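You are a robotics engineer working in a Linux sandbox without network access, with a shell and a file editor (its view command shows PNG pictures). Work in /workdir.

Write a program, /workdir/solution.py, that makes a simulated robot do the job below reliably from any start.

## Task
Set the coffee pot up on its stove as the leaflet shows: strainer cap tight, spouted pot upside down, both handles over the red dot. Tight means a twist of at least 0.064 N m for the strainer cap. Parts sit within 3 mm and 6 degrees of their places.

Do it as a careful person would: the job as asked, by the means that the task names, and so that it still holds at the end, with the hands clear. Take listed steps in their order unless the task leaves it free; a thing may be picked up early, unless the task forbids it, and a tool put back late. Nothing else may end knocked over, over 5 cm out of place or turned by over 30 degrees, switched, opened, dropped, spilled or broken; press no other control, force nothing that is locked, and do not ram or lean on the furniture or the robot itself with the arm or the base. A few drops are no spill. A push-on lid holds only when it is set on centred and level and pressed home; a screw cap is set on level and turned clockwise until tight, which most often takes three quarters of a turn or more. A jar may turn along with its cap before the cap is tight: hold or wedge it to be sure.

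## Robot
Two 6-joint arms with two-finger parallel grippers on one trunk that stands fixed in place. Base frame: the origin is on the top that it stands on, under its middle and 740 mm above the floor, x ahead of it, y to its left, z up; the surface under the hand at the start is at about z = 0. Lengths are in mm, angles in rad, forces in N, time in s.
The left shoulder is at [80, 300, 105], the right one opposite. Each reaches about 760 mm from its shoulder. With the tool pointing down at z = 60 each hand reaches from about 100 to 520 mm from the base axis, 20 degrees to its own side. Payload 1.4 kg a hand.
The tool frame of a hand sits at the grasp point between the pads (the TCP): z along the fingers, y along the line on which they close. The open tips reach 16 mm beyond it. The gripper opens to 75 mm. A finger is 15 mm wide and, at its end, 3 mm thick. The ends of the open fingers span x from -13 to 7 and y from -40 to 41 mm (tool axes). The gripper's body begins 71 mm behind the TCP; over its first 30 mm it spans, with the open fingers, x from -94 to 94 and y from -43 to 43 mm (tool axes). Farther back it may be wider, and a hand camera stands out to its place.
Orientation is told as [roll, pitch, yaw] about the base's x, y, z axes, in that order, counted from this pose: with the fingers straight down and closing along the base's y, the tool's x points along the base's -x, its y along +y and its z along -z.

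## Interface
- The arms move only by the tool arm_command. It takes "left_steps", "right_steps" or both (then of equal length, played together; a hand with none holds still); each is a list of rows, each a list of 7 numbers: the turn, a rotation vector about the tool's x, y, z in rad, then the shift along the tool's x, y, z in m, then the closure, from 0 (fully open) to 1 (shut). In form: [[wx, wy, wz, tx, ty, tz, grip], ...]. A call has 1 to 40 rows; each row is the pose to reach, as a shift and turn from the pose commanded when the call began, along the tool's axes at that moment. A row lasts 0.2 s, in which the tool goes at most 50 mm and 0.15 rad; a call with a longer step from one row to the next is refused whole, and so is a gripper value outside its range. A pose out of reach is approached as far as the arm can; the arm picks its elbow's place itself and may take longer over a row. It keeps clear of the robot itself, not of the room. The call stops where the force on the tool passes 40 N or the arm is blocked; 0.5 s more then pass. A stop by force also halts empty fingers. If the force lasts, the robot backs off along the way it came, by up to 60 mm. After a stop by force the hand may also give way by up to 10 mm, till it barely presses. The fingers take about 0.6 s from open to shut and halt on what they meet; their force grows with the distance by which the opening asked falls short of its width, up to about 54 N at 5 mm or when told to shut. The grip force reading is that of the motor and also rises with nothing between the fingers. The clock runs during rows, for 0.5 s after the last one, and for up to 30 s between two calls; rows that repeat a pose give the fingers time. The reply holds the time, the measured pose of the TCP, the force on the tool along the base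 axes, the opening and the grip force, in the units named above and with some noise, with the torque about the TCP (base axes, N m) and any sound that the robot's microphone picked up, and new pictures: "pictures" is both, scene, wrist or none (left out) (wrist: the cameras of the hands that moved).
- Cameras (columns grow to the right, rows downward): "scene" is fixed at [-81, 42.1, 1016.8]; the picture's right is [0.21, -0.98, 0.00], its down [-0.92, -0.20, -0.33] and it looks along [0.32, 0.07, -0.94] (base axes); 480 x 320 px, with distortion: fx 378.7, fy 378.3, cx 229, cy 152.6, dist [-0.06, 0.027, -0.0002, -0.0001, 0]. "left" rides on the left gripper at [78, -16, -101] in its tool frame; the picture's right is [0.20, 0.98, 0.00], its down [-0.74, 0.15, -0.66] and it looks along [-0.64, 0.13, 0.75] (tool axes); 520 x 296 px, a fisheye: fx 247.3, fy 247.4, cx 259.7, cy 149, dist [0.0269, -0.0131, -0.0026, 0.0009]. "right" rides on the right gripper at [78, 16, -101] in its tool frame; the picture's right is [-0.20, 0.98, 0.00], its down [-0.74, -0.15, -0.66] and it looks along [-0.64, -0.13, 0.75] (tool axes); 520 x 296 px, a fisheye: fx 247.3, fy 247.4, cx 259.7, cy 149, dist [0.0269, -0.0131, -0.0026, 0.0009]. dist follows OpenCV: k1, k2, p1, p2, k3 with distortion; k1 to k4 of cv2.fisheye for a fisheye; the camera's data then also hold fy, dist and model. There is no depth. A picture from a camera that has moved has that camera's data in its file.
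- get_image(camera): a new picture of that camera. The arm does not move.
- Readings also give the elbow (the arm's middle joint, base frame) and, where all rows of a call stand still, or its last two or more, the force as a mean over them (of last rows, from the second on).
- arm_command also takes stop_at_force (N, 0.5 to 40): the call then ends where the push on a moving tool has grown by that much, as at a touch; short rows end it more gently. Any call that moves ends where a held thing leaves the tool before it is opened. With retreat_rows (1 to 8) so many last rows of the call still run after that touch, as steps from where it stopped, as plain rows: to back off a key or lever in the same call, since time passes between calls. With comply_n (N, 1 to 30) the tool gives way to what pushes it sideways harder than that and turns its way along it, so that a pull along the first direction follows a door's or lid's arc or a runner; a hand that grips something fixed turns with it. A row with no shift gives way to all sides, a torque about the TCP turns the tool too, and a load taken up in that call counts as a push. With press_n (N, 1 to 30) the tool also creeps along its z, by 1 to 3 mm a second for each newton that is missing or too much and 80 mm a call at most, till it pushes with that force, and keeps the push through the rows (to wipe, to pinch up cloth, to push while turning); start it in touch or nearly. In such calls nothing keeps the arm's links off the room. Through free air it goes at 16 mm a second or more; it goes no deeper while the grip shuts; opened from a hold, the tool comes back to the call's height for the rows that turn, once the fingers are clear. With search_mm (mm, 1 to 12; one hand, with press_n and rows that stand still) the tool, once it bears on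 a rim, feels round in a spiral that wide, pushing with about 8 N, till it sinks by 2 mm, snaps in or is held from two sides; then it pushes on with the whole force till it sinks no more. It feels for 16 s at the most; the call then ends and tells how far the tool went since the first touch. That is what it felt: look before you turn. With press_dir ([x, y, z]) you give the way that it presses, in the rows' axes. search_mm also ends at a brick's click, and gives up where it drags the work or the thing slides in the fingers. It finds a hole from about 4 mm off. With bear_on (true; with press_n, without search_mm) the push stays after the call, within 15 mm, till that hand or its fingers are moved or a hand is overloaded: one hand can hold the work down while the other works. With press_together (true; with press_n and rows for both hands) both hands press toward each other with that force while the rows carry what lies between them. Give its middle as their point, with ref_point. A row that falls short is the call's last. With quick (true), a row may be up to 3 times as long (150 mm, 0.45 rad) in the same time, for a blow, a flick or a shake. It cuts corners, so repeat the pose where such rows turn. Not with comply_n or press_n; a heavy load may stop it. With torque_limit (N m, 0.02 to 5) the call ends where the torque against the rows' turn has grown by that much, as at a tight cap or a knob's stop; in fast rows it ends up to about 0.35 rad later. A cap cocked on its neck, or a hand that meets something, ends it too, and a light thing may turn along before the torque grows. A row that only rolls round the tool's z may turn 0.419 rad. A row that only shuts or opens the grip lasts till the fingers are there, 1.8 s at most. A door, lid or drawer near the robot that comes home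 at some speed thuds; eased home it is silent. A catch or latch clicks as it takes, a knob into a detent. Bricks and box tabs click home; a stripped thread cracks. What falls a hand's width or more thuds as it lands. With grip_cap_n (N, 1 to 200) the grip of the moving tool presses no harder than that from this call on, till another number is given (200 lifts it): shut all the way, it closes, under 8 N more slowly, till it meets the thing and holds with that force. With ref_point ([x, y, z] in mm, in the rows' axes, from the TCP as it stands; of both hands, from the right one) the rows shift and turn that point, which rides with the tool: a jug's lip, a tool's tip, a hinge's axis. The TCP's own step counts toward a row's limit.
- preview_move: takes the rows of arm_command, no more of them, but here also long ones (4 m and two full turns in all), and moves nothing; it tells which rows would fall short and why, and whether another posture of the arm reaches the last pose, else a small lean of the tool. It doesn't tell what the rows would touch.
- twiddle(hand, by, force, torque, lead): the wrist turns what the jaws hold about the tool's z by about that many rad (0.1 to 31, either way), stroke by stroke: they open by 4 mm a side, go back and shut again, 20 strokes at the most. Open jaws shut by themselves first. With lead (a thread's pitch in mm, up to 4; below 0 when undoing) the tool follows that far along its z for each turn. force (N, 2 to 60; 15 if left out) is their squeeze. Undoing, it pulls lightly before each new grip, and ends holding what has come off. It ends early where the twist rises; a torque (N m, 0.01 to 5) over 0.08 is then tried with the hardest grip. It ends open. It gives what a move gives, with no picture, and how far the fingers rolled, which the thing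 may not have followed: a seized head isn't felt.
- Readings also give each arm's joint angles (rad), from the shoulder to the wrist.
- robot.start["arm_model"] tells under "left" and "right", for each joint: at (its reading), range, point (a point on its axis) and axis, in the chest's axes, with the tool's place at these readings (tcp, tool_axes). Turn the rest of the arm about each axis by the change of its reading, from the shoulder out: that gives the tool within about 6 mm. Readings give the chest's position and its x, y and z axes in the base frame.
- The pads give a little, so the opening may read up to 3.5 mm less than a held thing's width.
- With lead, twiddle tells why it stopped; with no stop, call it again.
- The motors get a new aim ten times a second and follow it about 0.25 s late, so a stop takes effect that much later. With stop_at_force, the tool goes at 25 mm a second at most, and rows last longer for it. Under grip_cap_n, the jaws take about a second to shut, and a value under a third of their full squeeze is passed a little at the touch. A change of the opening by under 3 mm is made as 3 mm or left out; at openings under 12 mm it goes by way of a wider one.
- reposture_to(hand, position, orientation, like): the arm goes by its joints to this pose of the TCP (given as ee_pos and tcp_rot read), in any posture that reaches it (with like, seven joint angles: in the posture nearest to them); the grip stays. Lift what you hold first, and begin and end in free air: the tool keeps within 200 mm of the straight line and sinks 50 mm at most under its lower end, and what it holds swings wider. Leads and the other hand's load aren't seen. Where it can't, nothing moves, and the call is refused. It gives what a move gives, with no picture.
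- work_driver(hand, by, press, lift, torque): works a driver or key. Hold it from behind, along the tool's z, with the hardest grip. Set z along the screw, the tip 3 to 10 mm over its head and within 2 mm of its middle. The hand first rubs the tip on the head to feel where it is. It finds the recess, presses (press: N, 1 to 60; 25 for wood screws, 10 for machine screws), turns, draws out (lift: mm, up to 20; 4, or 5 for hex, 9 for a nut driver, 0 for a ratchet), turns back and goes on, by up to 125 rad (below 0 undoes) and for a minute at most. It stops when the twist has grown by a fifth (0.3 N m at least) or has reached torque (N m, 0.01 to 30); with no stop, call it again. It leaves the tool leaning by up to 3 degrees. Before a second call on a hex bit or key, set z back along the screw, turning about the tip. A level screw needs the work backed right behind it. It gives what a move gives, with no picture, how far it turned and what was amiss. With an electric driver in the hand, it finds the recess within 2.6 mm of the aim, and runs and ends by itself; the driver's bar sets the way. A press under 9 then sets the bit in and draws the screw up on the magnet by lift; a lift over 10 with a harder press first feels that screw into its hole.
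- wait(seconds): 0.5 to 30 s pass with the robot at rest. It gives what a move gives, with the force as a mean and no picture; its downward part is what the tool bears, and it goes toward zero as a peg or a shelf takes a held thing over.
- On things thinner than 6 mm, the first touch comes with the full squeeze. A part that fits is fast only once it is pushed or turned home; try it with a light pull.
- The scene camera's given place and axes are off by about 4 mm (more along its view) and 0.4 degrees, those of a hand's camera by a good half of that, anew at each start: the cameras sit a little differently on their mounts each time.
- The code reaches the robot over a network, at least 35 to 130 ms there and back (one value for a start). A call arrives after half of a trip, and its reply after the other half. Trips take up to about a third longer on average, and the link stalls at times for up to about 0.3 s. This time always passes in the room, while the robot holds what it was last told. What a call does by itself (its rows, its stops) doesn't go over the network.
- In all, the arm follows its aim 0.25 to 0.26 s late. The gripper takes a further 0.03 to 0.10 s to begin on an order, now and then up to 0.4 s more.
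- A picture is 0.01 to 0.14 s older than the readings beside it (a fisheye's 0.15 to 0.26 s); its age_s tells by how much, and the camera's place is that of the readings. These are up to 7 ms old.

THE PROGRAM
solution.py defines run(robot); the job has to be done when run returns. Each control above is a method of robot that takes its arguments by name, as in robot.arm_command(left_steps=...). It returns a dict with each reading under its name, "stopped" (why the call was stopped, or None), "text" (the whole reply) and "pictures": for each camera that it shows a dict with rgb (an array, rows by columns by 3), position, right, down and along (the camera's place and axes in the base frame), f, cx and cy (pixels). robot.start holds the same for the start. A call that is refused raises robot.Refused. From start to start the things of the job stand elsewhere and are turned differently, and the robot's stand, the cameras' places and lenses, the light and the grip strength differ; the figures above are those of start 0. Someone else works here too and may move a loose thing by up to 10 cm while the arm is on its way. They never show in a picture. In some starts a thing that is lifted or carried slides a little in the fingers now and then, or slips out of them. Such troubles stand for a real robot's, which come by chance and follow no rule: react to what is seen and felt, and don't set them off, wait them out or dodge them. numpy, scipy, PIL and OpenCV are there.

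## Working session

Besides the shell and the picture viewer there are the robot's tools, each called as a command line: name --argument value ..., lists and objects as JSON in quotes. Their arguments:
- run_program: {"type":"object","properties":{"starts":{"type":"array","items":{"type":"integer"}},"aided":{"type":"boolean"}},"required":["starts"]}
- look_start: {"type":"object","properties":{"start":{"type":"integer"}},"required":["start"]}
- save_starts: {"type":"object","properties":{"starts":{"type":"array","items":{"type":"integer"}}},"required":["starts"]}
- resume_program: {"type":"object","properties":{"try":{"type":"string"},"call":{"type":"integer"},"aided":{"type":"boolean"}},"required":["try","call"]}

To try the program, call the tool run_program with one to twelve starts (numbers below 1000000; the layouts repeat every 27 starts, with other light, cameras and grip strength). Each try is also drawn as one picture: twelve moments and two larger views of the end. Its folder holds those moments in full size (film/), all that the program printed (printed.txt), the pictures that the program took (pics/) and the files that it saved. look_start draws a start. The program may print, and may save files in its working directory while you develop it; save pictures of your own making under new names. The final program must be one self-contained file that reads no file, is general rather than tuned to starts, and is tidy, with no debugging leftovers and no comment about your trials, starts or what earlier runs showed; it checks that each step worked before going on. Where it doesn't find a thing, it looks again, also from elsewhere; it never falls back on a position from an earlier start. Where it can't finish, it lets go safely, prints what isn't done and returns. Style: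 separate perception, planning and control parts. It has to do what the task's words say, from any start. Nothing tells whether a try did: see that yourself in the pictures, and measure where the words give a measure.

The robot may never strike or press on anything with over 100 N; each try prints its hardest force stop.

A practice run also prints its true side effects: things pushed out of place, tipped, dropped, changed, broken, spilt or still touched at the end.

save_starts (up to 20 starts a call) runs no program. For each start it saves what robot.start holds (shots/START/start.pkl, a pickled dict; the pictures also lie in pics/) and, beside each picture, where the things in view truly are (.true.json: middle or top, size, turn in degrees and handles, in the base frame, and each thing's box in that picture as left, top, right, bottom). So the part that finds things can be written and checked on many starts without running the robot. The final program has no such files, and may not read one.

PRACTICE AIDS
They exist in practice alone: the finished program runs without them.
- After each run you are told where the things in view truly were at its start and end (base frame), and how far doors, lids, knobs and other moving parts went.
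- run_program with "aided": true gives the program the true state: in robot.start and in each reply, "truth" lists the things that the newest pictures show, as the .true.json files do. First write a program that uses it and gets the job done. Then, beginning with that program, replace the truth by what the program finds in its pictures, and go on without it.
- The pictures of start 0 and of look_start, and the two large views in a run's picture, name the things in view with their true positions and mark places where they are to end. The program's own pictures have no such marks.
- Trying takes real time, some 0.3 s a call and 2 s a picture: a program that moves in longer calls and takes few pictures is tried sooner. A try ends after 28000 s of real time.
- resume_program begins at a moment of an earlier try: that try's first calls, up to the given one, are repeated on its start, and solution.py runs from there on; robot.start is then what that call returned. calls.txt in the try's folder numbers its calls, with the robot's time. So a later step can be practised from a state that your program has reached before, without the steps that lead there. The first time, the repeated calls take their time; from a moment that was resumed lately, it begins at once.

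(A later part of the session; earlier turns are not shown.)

View /workdir/v/a.png

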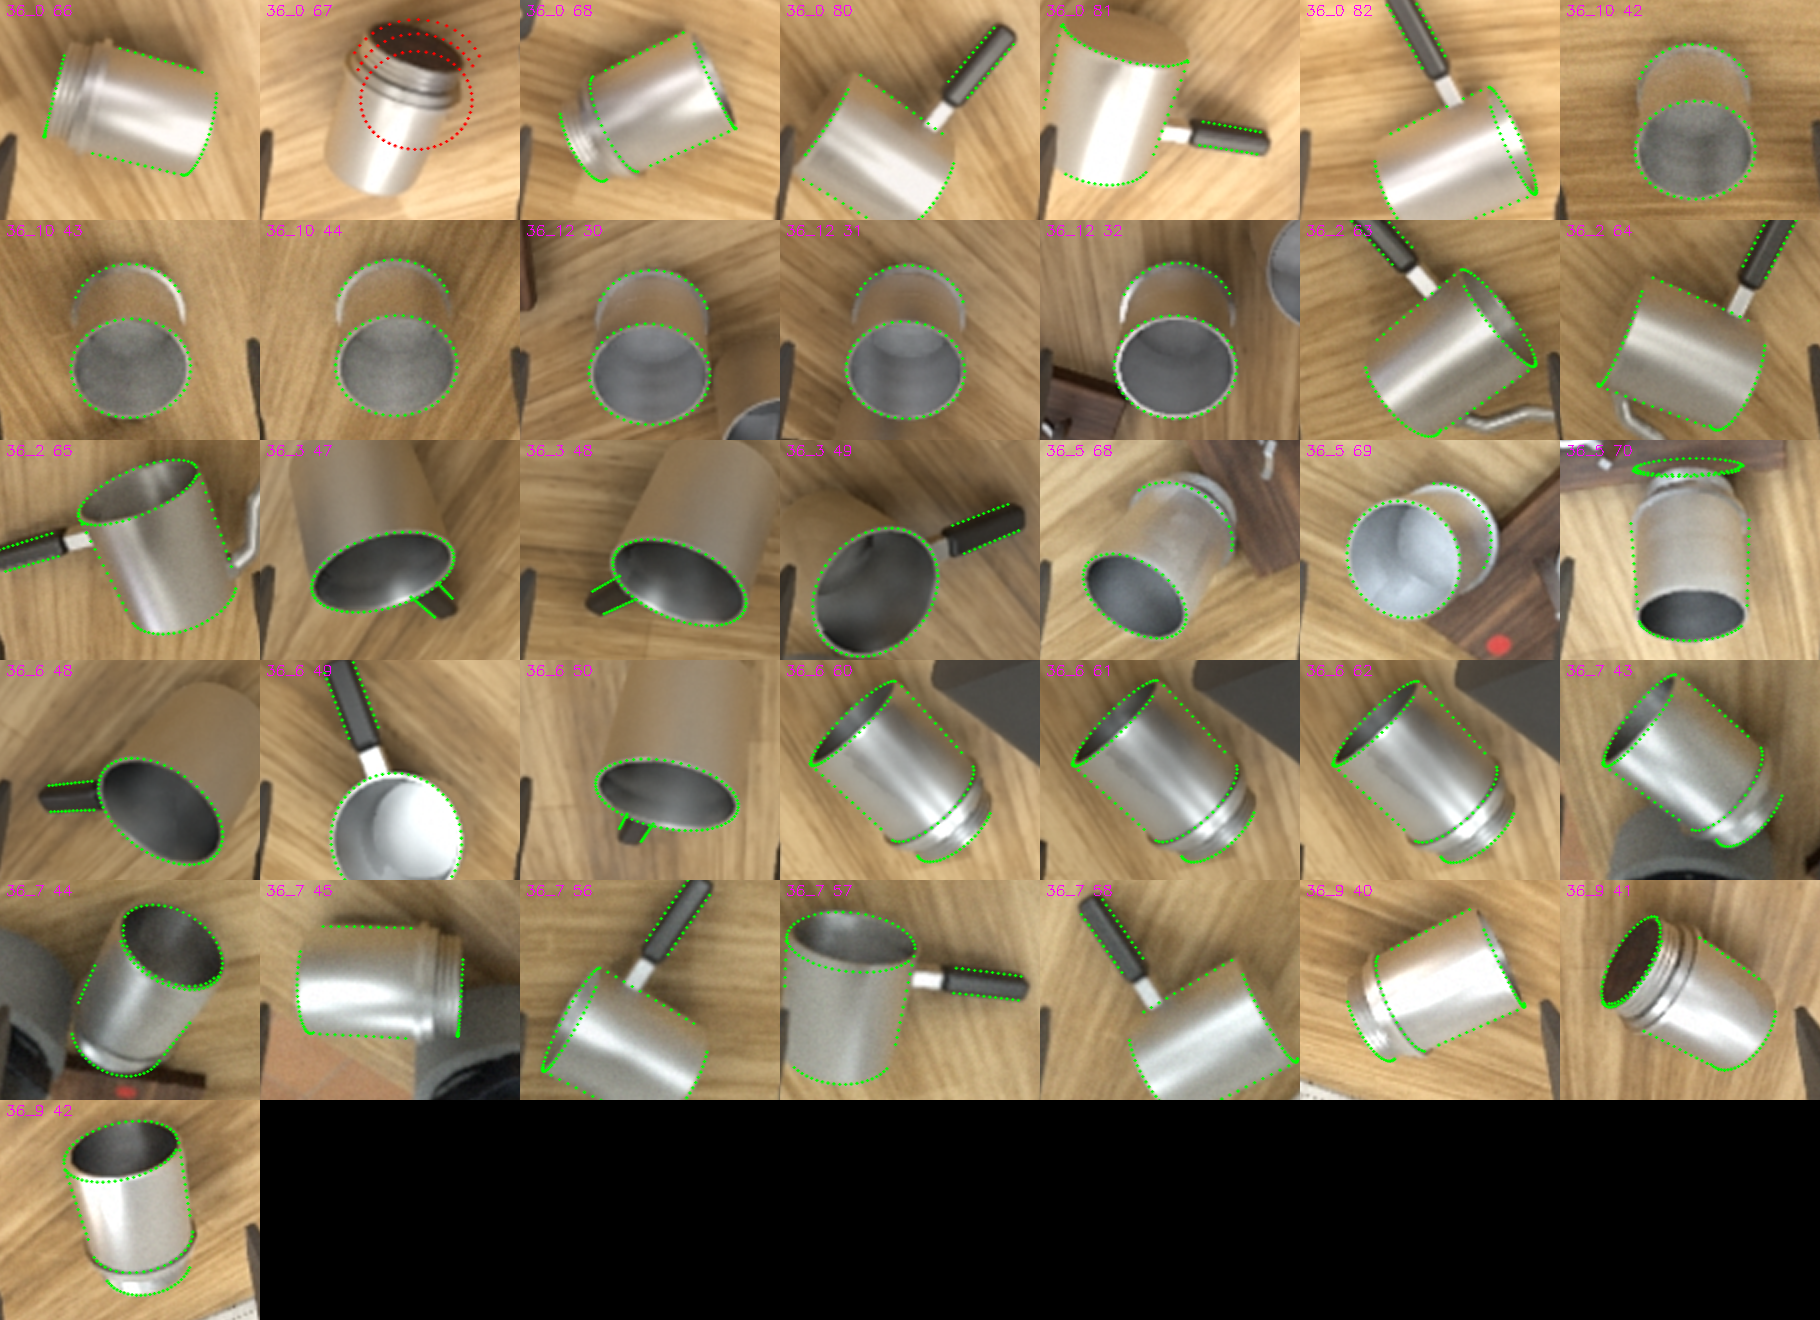

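```bash
cd /workdir && ls && wc -l src/* && cat build.sh && ls runs | tail -5
```

```text
ba.py
ba0.py
ba5.pkl
build.sh
cstat.py
dev_tail.py
dry.sh
dv.py
e1.py
e10.py
e2.py
e3.py
e4.py
e5.py
e6.py
e7.py
e8.py
e9.py
ed.py
fall.py
fing.py
fitkin.py
keep.pkl
kin.py
lg.py
lib.py
pics
pl.sh
plot.py
runs
shots
sm.py
solution.py
src
src_021
src_026
src_027
src_029
src_029b
src_031
src_032
start0
survey_head.py
t_21.py
t_a.py
t_arm.py
t_b.py
t_det.py
t_dry.py
t_err.py
t_fall.py
t_fall2.py
t_foot.py
t_foot2.py
t_foot3.py
t_k.py
t_keep.py
t_keep2.py
t_keep3.py
t_keep4.py
t_keep5.py
t_lag.py
t_lat.py
t_mast.py
t_mount.py
t_o8.py
t_out.py
t_plan.py
t_scr.py
t_scr2.py
t_scr3.py
t_scr4.py
t_sl.py
t_slide.py
t_slip.py
t_trk.py
t_v.py
t_way.py
t_wick.py
v
vis.py
zoom.py
   181 src/1_geometry.py
   321 src/2_models.py
   145 src/3_perception.py
   322 src/4_tracking.py
   256 src/5_eyes.py
   464 src/6_planning.py
   235 src/7_control.py
   541 src/8_job.py
  2465 total
#!/bin/bash
# ./build.sh final | dev [experiment.py]
cd /workdir
if [ "$1" = final ]; then cat src/[0-9]_*.py | grep -v '^ *checkpoint(' > solution.py
else cat src/[0-9]_*.py dev_tail.py $2 > solution.py; fi
python3 -c "import ast;ast.parse(open('solution.py').read())" && wc -l solution.py
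036_start4
036_start5
036_start6
036_start7
036_start9
```

```bash
cd /workdir && cat src/1_geometry.py src/2_models.py
```

```text
"""Sets a flip coffee pot up on its spirit stove.

The order is the leaflet's: burner into the ring, boiler onto the posts, basket into the
boiler, strainer cap screwed tight, spouted pot upside down on top, handles over the dot.

Parts of the file: geometry, models, perception, planning, control, the job.
Lengths are in mm, angles in rad, forces in N. Poses are 4 x 4 matrices.
"""
import itertools
from collections import Counter, namedtuple
from functools import partial
from math import acos, asin, atan2, cos, hypot, pi, radians, sin

import cv2
import numpy as np
from scipy.ndimage import gaussian_filter1d, maximum_filter1d
from scipy.spatial.transform import Rotation


class Trouble(Exception):
    """A step could not be done."""


class Missing(Trouble):
    """A thing is not seen where it should be."""

    def __init__(self, name):
        super().__init__(f"the {name} is not where it was")
        self.name = name


# ======================================================================================
# Geometry
# ======================================================================================

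def rot_x(a):
    return np.array([[1, 0, 0], [0, cos(a), -sin(a)], [0, sin(a), cos(a)]])


def rot_y(a):
    return np.array([[cos(a), 0, sin(a)], [0, 1, 0], [-sin(a), 0, cos(a)]])


def rot_z(a):
    return np.array([[cos(a), -sin(a), 0], [sin(a), cos(a), 0], [0, 0, 1]])


def pose(position=(0, 0, 0), rotation=None):
    matrix = np.eye(4)
    matrix[:3, 3] = position
    if rotation is not None:
        matrix[:3, :3] = rotation
    return matrix


def upright(x=0.0, y=0.0, z=0.0, yaw=0.0):
    return pose((x, y, z), rot_z(yaw))


def raised(matrix, height):
    return pose((0, 0, height)) @ matrix


def inverse(matrix):
    return pose(-matrix[:3, :3].T @ matrix[:3, 3], matrix[:3, :3].T)


def carry(matrix, points):
    return np.asarray(points, float) @ matrix[:3, :3].T + matrix[:3, 3]


def from_twist(twist):
    """The pose of a shift and a rotation vector."""
    return pose(twist[:3], cv2.Rodrigues(np.array(twist[3:], float))[0])


def to_twist(matrix):
    return np.concatenate([matrix[:3, 3], cv2.Rodrigues(matrix[:3, :3].copy())[0].ravel()])


def adjoint(matrix):
    """Takes small twists from a frame to the frame that it is given in."""
    result = np.kron(np.eye(2), matrix[:3, :3])
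    result[:3, 3:] = np.cross(matrix[:3, 3], matrix[:3, :3].T).T
    return result


def covariance_in(matrix, covariance):
    """Takes the covariance of small twists from a frame to the frame that it is given in."""
    return adjoint(matrix) @ covariance @ adjoint(matrix).T


def yaw_of(matrix):
    return atan2(matrix[1, 0] - matrix[0, 1], matrix[0, 0] + matrix[1, 1])


def tilt_of(matrix):
    return acos(np.clip(matrix[2, 2], -1, 1))


def wrap(angle):
    return (angle + pi) % (2 * pi) - pi


def norm(vectors):
    return np.linalg.norm(vectors, axis=-1)


def unit(vectors):
    return vectors / (norm(vectors)[..., None] + 1e-12)


def ring(radius, z, count, x=0.0):
    angles = np.arange(count) * 2 * pi / count
    return np.column_stack([x + radius * np.cos(angles), radius * np.sin(angles), np.full(count, z)])


def lattice(xs, ys, zs):
    return np.array(list(itertools.product(xs, ys, zs)), float)


class Solid:
    """A box, or an upright cylinder, with its middle and half sizes."""

    def __init__(self, frame, half, is_round):
        self.frame, self.half, self.is_round = frame, np.array(half, float), is_round

    def placed(self, frame):
        return Solid(frame @ self.frame, self.half, self.is_round)

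    def local(self, points):
        return (points - self.frame[:3, 3]) @ self.frame[:3, :3]

    def hides(self, points, eye, grow):
        """Which points the solid, grown on all sides, hides from the eye."""
        start = self.local(points)
        way = self.local(eye) - start + 1e-9
        half = self.half + grow
        low, high = (-half - start) / way, (half - start) / way
        enter, leave = np.minimum(low, high).max(-1), np.maximum(low, high).min(-1)
        if self.is_round:
            a = (way[:, :2] ** 2).sum(1)
            b = (way[:, :2] * start[:, :2]).sum(1)
            root = np.sqrt(np.maximum(b * b - a * ((start[:, :2] ** 2).sum(1) - half[0] ** 2), 0))
            enter, leave = np.maximum(enter, (-b - root) / a), np.minimum(leave, (-b + root) / a)
        return (enter < leave) & (leave > 0) & (enter < 1)

    def outline(self):
        """Points along the edges."""
        x, y, z = self.half
        if self.is_round:
            return carry(self.frame, np.vstack([ring(x, h, 12) for h in (-z, 0, z)]))
        return carry(self.frame, lattice((-x, 0, x), (-y, y), (-z, z)))


class SolidSet:
    """Many solids, for quick distances."""

    def __init__(self, solids):
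        self.frames = np.array([solid.frame for solid in solids])
        self.halves = np.array([solid.half for solid in solids])
        self.is_round = np.array([solid.is_round for solid in solids])

    def distances(self, points):
        """From each solid (rows) to each point (columns); below zero inside."""
        local = np.abs((points - self.frames[:, None, :3, 3]) @ self.frames[:, :3, :3])
        local[self.is_round, :, 0] = norm(local[self.is_round, :, :2])
        local[self.is_round, :, 1] = 0
        beyond = local - self.halves[:, None]
        return norm(np.maximum(beyond, 0)) + np.minimum(beyond.max(-1), 0)


def cylinder(radius, bottom, top):
    return Solid(pose((0, 0, (bottom + top) / 2)), (radius, radius, (top - bottom) / 2), True)


def box(low, high):
    low, high = np.array(low, float), np.array(high, float)
    return Solid(pose((low + high) / 2), (high - low) / 2, False)


# ======================================================================================
# Models: the robot
# ======================================================================================

HANDS = ("left", "right")
MIRROR = {"left": -1, "right": 1}
FOOT = {"left": np.array([60.0, 300.0, 0.0]), "right": np.array([60.0, -300.0, 0.0])}
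SHOULDER_OUT, SHOULDER_UP, UPPER_ARM, WRIST_DROP = 20.0, 105.0, 264.0, 74.0
FOREARM, ELBOW_CRANK = hypot(245, 60), atan2(60, 245)
WRIST_IN_TOOL = np.array([-44.0, 0.0, -166.3])
MOVING_JOINTS = [0, 1, 3, 4, 5, 6]
JOINT_LOW = np.array([-2.583, -1.535, 0.035, -1.535, 0.035, -2.059])
JOINT_HIGH = np.array([3.019, 2.059, 3.054, 1.535, 3.106, 2.059])
JOINT_STIFFNESS = np.array([80.0, 80.0, 80.0, 10.0, 10.0, 10.0])
DOWN = np.diag([-1.0, 1.0, -1.0])
FULL_OPENING = 75.0
CAMERA_IN_TOOL = {
    hand: pose((78.2, 16.1 * m, -99.8), rot_z(m * 0.2049) @ rot_y(-0.7163) @ rot_z(pi / 2))
    for hand, m in MIRROR.items()}

# A finger from its end back: z, the x of its two edges, and its thickness (tool axes).
FINGER_PROFILE = np.array([[15.5, -4, 6.5, 3], [0, -19, 8, 6], [-20, -38, 9, 10],
                           [-40, -62, 10, 19], [-58, -98, 10, 27], [-80, -98, 10, 27]])


def arm_chain(hand, q):
    """The tool's pose, and a point on each joint's axis with the axes."""
    m = MIRROR[hand]
    swing = rot_z(m * q[0])
    out, side, up = swing.T
    shoulder = FOOT[hand] + SHOULDER_OUT * out + SHOULDER_UP * up
    elbow = shoulder + UPPER_ARM * (sin(q[1]) * out + cos(q[1]) * up)
    slope = q[1] + q[2] - ELBOW_CRANK
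    knuckle = elbow + FOREARM * (sin(slope) * out + cos(slope) * up)
    pitched = swing @ rot_y(q[1] + q[2] + q[3] - pi)
    wrist = knuckle - WRIST_DROP * pitched[:, 2]
    turned = pitched @ rot_x(-m * (q[4] - pi / 2)) @ rot_z(-m * q[5])
    tool = pose(wrist - turned @ DOWN @ WRIST_IN_TOOL, turned @ DOWN)
    points = np.array([FOOT[hand], shoulder, elbow, knuckle, wrist, wrist])
    axes = np.array([m * up, side, side, side, -m * pitched[:, 0], -m * turned[:, 2]])
    return tool, points, axes


def tool_pose(hand, q):
    return arm_chain(hand, q)[0]


def jacobian(hand, q):
    tool, points, axes = arm_chain(hand, q)
    return np.vstack([np.cross(axes, tool[:3, 3] - points).T, axes.T])


def joints_for(hand, tool):
    """The joint angles, elbow up, for a pose of the tool; None beyond the arm's length."""
    m = MIRROR[hand]
    x, y, z = carry(tool, WRIST_IN_TOOL) - FOOT[hand]
    swing = atan2(y, x)
    rest = rot_z(-swing) @ tool[:3, :3] @ DOWN
    pitch = atan2(rest[0, 2], rest[2, 2])
    out = hypot(x, y) - SHOULDER_OUT + WRIST_DROP * sin(pitch)
    up = z - SHOULDER_UP + WRIST_DROP * cos(pitch)
    cosine = (out ** 2 + up ** 2 - UPPER_ARM ** 2 - FOREARM ** 2) / (2 * UPPER_ARM * FOREARM)
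    if abs(cosine) > 0.985:
        return None
    bend = acos(cosine)
    lift = atan2(out, up) - atan2(FOREARM * sin(bend), UPPER_ARM + FOREARM * cosine)
    elbow = bend + ELBOW_CRANK
    return np.array([m * swing, lift, elbow, pitch + pi - lift - elbow,
                     pi / 2 + m * asin(rest[1, 2]), -m * atan2(rest[1, 0], rest[1, 1])])


def finger_balls(opening):
    """Balls (x, y, z, radius) that fill both fingers, in the tool frame."""
    balls = []
    for z in (14, 10, 5, 0, -6, -12, -20, -29, -40, -55, -70):
        back, front, thick = (np.interp(-z, -FINGER_PROFILE[:, 0], FINGER_PROFILE[:, k])
                              for k in (1, 2, 3))
        radius = thick / 2
        for x in np.linspace(back + radius, front - radius, 3 if z > -10 else 5):
            balls += [(x, side * (opening / 2 + radius), z, radius) for side in (-1, 1)]
    return np.array(balls)


def palm_balls(hand):
    """Balls round the gripper's body and its camera, in the tool frame."""
    y = CAMERA_IN_TOOL[hand][1, 3]
    return np.array([(x, side, -96, 27) for x in (-12, -45, -78) for side in (-30, 0, 30)]
                    + [(-44, 0, -135, 36), (15, y / 2, -122, 14), (45, y, -122, 14), (84, y, -109, 24)])


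def link_balls(points, axes, m):
    """Balls along the upper arm (the first six), the forearm and the wrist."""
    _, shoulder, elbow, knuckle, wrist, _ = points
    crank = elbow + 0.18 * (knuckle - elbow) + 40 * np.cross(unit(knuckle - elbow), axes[1])
    centres = np.vstack([np.linspace(shoulder, elbow, 6), elbow, np.linspace(crank, knuckle, 6),
                         wrist, wrist - m * 55 * axes[4]])
    return np.column_stack([centres, [44] * 6 + [54, 46, 38, 36, 36, 38, 46, 38, 40]])


def arm_balls(hand, q, fingers, tool=None):
    """Balls round a whole arm: 15 for its links, then the hand's."""
    read_tool, points, axes = arm_chain(hand, q)
    balls = np.vstack([palm_balls(hand), fingers])
    balls[:, :3] = carry(read_tool if tool is None else tool, balls[:, :3])
    return np.vstack([link_balls(points, axes, MIRROR[hand]), balls])


MAST = [cylinder(52, 0, 40), cylinder(36, 0, 130), box((-180, -60, 590), (-90, 60, 730)),
        cylinder(20, 0, 520).placed(pose((0, 0, 100), rot_y(-0.335)))]
ARM_STANDS = [solid.placed(pose(FOOT[hand])) for hand in HANDS
              for solid in (box((-38, -102, 0), (38, 102, 20)), cylinder(50, 0, 110))]
MAST_SET, OPEN_FINGERS = SolidSet(MAST), finger_balls(FULL_OPENING)
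STAND_BOUNDS = SolidSet([solid.placed(pose(FOOT[hand])) for hand in HANDS
                         for solid in (box((-29, -99, 0), (29, 99, 48)), cylinder(52, 0, 118))])


def ball_gap(some, others):
    return (norm(some[:, None, :3] - others[:, :3]) - some[:, None, 3] - others[:, 3]).min()


def body_gap(hand, q):
    """The gap between an arm and the robot as the robot reckons it; it follows no command without one."""
    balls = arm_balls(hand, q, OPEN_FINGERS)
    return min((MAST_SET.distances(balls[2:, :3]) - balls[2:, 3]).min(),
               (STAND_BOUNDS.distances(balls[13:, :3]) - balls[13:, 3]).min(), ball_gap(balls[:7], balls[13:]))


def press_offset(hand, q, push):
    """The offset of the commands that makes the soft joints press straight down with a force."""
    return -push * jacobian(hand, q)[2] / 1000 / JOINT_STIFFNESS


def is_in_range(q, margin=0.0):
    return q is not None and (q > JOINT_LOW + margin).all() and (q < JOINT_HIGH - margin).all()


# ======================================================================================
# Models: the things
# ======================================================================================
# A thing's frame lies on its axis at its foot; x points to the handle or to the red dot.

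BRIGHTNESS, WARMTH, REDNESS, BLUE = range(4)
FALL, DARK_LINE, RISE, END_OF_SMOOTH = -1, 0, 1, 2

# An outline to fit: points with their outward directions and tangents, the picture channel
# it shows in, what that channel does on the way out, from which side it can be used, and how
# far it seems shifted toward the eye, as the edge of a rounded, mirroring rim does.
Edge = namedtuple("Edge", "points outward tangent channel look side drift")

# solids: its shape. edges: for the exact fit. patches: (material, points) for the search.
Thing = namedtuple("Thing", "height has_yaw solids edges patches")


def round_edge(radius, z, channel, look, side="all", drift=0.0, x=0.0, count=48, end=1):
    """A rim that shows from above the thing or, with end -1, from under it."""
    outward = ring(1, 0, count)
    return Edge(ring(radius, z, count, x), outward, np.cross((0, 0, end), outward), channel, look, side, drift)


def straight_edge(start, end, outward, channel, look, side="all", count=20):
    points = np.linspace(start, end, count + 2)[1:-1]
    return Edge(points, np.tile(outward, (count, 1)), np.tile(unit(points[1] - points[0]), (count, 1)),
                channel, look, side, 0.0)


def sides(radius, start, end, channel, side="rod", count=12):
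    """The two lines that bound a rod, from wherever it is seen."""
    return [straight_edge(start, end, (0, radius * sign, 0), channel, RISE, side, count) for sign in (-1, 1)]


def arch(rest, radius, z, end):
    """The upper half of a rim of a lying part; the lower half mirrors the table, and does not show."""
    outward = ring(1, 0, 64)
    outward = outward[outward @ rest[2, :3] > 0.3]
    return Edge(radius * outward + (0, 0, z), outward + (0, 0, end), np.cross((0, 0, 1), outward), WARMTH, RISE, "arch", 0.0)


def board_edges(z, side):
    corners = [(-54.6, -52.1, z), (98.4, -52.1, z), (98.4, 52.1, z), (-54.6, 52.1, z)]
    outward = [(0, -1, 0), (1, 0, 0), (0, 1, 0), (-1, 0, 0)]
    return [straight_edge(corners[k], corners[(k + 1) % 4], outward[k], BRIGHTNESS, RISE, side)
            for k in range(4)]


def can(handle_z, rims, extra=()):
    """The boiler and the pot: a metal can with a black handle."""
    return Thing(
        60, True,
        [cylinder(28, 0, 60), cylinder(7, 28, 88).placed(pose((0, 0, handle_z), rot_y(pi / 2))), *extra],
        rims + sides(7.0, (47, 0, handle_z), (86, 0, handle_z), BRIGHTNESS),
        [("metal", np.vstack([ring(21, 60, 10), ring(9, 60, 4)])),
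         ("wood", ring(39, 60, 14)[1:]),
         ("black", lattice((52, 62, 72, 82), [0], [handle_z])),
         ("wood", np.vstack([lattice((60, 80), (-17, 17), [handle_z]), (100, 0, handle_z)]))])


HANDLE_HEIGHT = {"boiler": 43.7, "pot": 15.4}
CANS = tuple(HANDLE_HEIGHT)
THINGS = {
    "stove": Thing(
        67, True,
        [box((-55, -52, 0), (98, 52, 14))]
        + [box((27, -2, 14), (39, 2, 67)).placed(upright(yaw=pi / 4 + k * pi / 2)) for k in range(4)],
        board_edges(14, "far") + board_edges(2.0, "near")
        + [round_edge(27.2, 21.3, BRIGHTNESS, FALL, "far"), round_edge(23.95, 21.4, BRIGHTNESS, RISE, "near"),
           round_edge(7.05, 15.2, REDNESS, FALL, x=80.7, count=20)],
        [("brown", np.vstack([lattice((-46, 0, 44, 66, 90), (-43, 43), [14]),
                              lattice((-46, 44, 60), (-12, 12), [14])])),
         ("red", ring(2, 14, 3, 80.7)),
         ("wood", np.vstack([lattice((-40, 0, 40, 80), (-68, 68), [7]),
                             lattice((-71, 114), (-30, 30), [7])]))]),
    "burner": Thing(
        24, False, [cylinder(22, 0, 17), cylinder(17, 0, 24)],
        [round_edge(10.95, 24.7, WARMTH, RISE, drift=1.5, count=32), round_edge(21.75, 0.4, WARMTH, FALL, "foot")],
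        [("metal", ring(4, 24, 4)), ("brass", ring(18, 21, 10)), ("wood", ring(38, 14, 10))]),
    "boiler": can(HANDLE_HEIGHT["boiler"], [round_edge(27.9, 59.9, WARMTH, RISE, drift=0.55, count=64),
                                            round_edge(28.0, 0, BRIGHTNESS, END_OF_SMOOTH, "foot", count=64)]),
    "basket": Thing(
        68, False, [cylinder(26, 0, 50), cylinder(28, 49, 53), cylinder(23.5, 50, 68)],
        [round_edge(21.05, 68.7, BRIGHTNESS, RISE, drift=1.3), round_edge(28.1, 52.6, WARMTH, RISE, "near"),
         round_edge(24.45, 58.5, BRIGHTNESS, DARK_LINE, "near"), round_edge(25.05, 0.5, WARMTH, FALL, "foot")],
        [("brown", np.vstack([ring(14, 66, 8), ring(5, 66, 3)])), ("thin metal", ring(24.5, 64, 12)),
         ("wood", ring(43, 58, 12))]),
    "cap": Thing(
        13, False, [cylinder(25.4, 0, 12.5)],
        [round_edge(25.1, 13.2, WARMTH, RISE, drift=4.0, count=64), round_edge(25.4, 0, WARMTH, FALL, "foot"),
         round_edge(3.8, 13.7, BRIGHTNESS, DARK_LINE, "close", drift=1.9, count=12),
         round_edge(11.9, 13.7, BRIGHTNESS, DARK_LINE, "close", drift=1.9, count=32)],
        [("bright metal", ring(21, 13, 10)), ("metal", ring(10, 13, 6)), ("wood", ring(33, 12, 12))]),
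    "pot": can(HANDLE_HEIGHT["pot"], [round_edge(28.0, 59.7, WARMTH, RISE, drift=3.3, count=64),
                                      round_edge(27.7, -1.5, WARMTH, FALL, "foot")],
               [box((-59, -5, 14), (-28, 5, 56))]),
}

# A way in which a thing rests on the table: its pose over the spot, and what shows of it then.
Posture = namedtuple("Posture", "rest edges patches")


def resting(name, rotation):
    """The pose of a thing, turned so, with its middle over the origin and its lowest point on the table."""
    turned = pose(rotation=rotation) @ upright(z=-THINGS[name].height / 2)
    return raised(turned, -min(solid.placed(turned).outline()[:, 2].min() for solid in THINGS[name].solids))


def lying_can(name, mouth, side):
    """A can on its side, with the end of its handle on the table. Its mouth is its lower (-1) or upper end."""
    z, rest = HANDLE_HEIGHT[name], resting(name, rot_y(0.235) @ rot_x(side * pi / 2))
    return Posture(
        rest,
        [arch(rest, 27.8, 0, -1), arch(rest, 27.8, 60, 1), round_edge(27.6, 30 + 30 * mouth, WARMTH, RISE, "far", end=mouth),
         *sides(28, (0, 0, 0), (0, 0, 60), WARMTH, "flank"), *sides(5.9, (47, 0, z), (86, 0, z), WARMTH, "flank")],
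        [("metal", lattice((-10, 0, 10), [0], (16, 30, 44))), ("black", lattice((52, 62, 72, 82), [0], [z])),
         ("wood", np.vstack([lattice((60, 80), [0], (z - 17, z + 17)), lattice((-15, 15), [0], (-20, 80))]))])


def lying_basket(tilt):
    rest = resting("basket", rot_x(tilt))
    return Posture(
        rest,
        [arch(rest, 25, 0, -1), arch(rest, 22.7, 68, 1), round_edge(24.6, 0, WARMTH, RISE, "far", end=-1),
         round_edge(21.3, 68.4, BRIGHTNESS, RISE, "near"), round_edge(22.3, 68, WARMTH, RISE, "far"),
         round_edge(25.3, 50, BRIGHTNESS, DARK_LINE, "near", end=-1), *sides(25.2, (0, 0, 0), (0, 0, 48), WARMTH, "flank")],
        [("metal", lattice((-9, 0, 9), [0], (12, 25, 38, 50))),
         ("wood", np.vstack([lattice((-42, 42), [0], (8, 34, 60)), lattice((-12, 12), [0], (-18, 86))]))])


POSTURES = {name: [Posture(np.eye(4), thing.edges, thing.patches)] for name, thing in THINGS.items()}
POSTURES["boiler"] += [POSTURES["boiler"][0]._replace(rest=resting("boiler", rot_y(radians(32)))),
                       lying_can("boiler", 1, -1), lying_can("boiler", 1, 1)]
POSTURES["pot"] += [lying_can("pot", -1, -1), lying_can("pot", -1, 1)]
POSTURES["basket"] += [
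    lying_basket(radians(87)), lying_basket(radians(111)),
    Posture(resting("basket", rot_x(pi)),
            [round_edge(25, 0, WARMTH, RISE, end=-1), round_edge(28.1, 49.5, WARMTH, RISE, "near", end=-1)],
            [("metal", np.vstack([ring(17, 0, 8), ring(6, 0, 3)])), ("wood", ring(37, 0, 12))])]


def middle_of(name, place):
    return carry(place, (0, 0, THINGS[name].height / 2))


def is_lying(place):
    return abs(place[2, 2]) < 0.7


def posture_of(name, place):
    return max(POSTURES[name], key=lambda posture: posture.rest[2, :3] @ place[2, :3])


# The leaflet leans back from its foot at y = -96; the wall is behind it.
LEAFLET_FACE = pose((0, -96, 0), rot_x(radians(60)))
LEAFLET_SOLIDS = [box((-212, 0, -12), (212, 308, 0)).placed(LEAFLET_FACE),
                  box((-212, -20, 0), (212, 98, 130)), box((-212, 50, 0), (212, 98, 265))]
WALL, WALL_BEHIND_LEAFLET = box((-450, 0, 0), (450, 300, 900)), 115
LEAFLET_PATCHES = [
    ("bright metal", carry(LEAFLET_FACE, np.vstack([lattice(range(-190, 200, 38), [12], [0]),
                                                    lattice((-196, 196), (30, 130, 170, 280), [0]),
                                                    lattice((-100, 2, 100), (50, 110, 200), [0])]))),
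    ("brown", carry(LEAFLET_FACE, [(-140, 190, 0), (-160, 194, 0), (65, 45, 0), (180, 52, 0),
                                   (125, 50, 0), (175, 90, 0), (125, 92, 0)])),
    ("wood", np.vstack([lattice(range(-200, 201, 50), [-112], [0]), lattice((-232, 232), [-90], [0])]))]

# How a part goes on: what carries it, its seat above that thing's foot, its play there, and the
# heights above the seat at which it first meets that thing and from which it finds its own way.
# How it is held: its width, the height of the finger ends above its foot, how far behind them its
# axis passes, and the best lean of the hand.
Part = namedtuple("Part", "base seat play entry guided width tip_height depth lean")
PARTS = {
    "burner": Part("stove", 16, 1.2, 51, 4.0, 44, 12.5, 2, 0.38),
    "boiler": Part("stove", 56, 1.2, 11, 4.0, 56, 32, 10, 0.1),
    "basket": Part("boiler", 10, 0.5, 50, 3.0, 48, 57, 5, 0.1),
    "cap": Part("basket", 64.2, 0.3, 4, 2.3, 51, 3.5, 5, 0.1),
    "pot": Part("basket", 53, 0.8, 18, 3.0, 56, 30, 10, 0.1),
}
GRIP_DEPTH = {name: THINGS[name].height - part.tip_height for name, part in PARTS.items()}
THREAD_PITCH, THREAD_LENGTH = 3.0, 6.0

# Pressed down this hard, the basket does not turn along: while the cap runs free, and till it is tight.
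LIGHT_PRESS, FULL_PRESS = 16.0, 27.0
```

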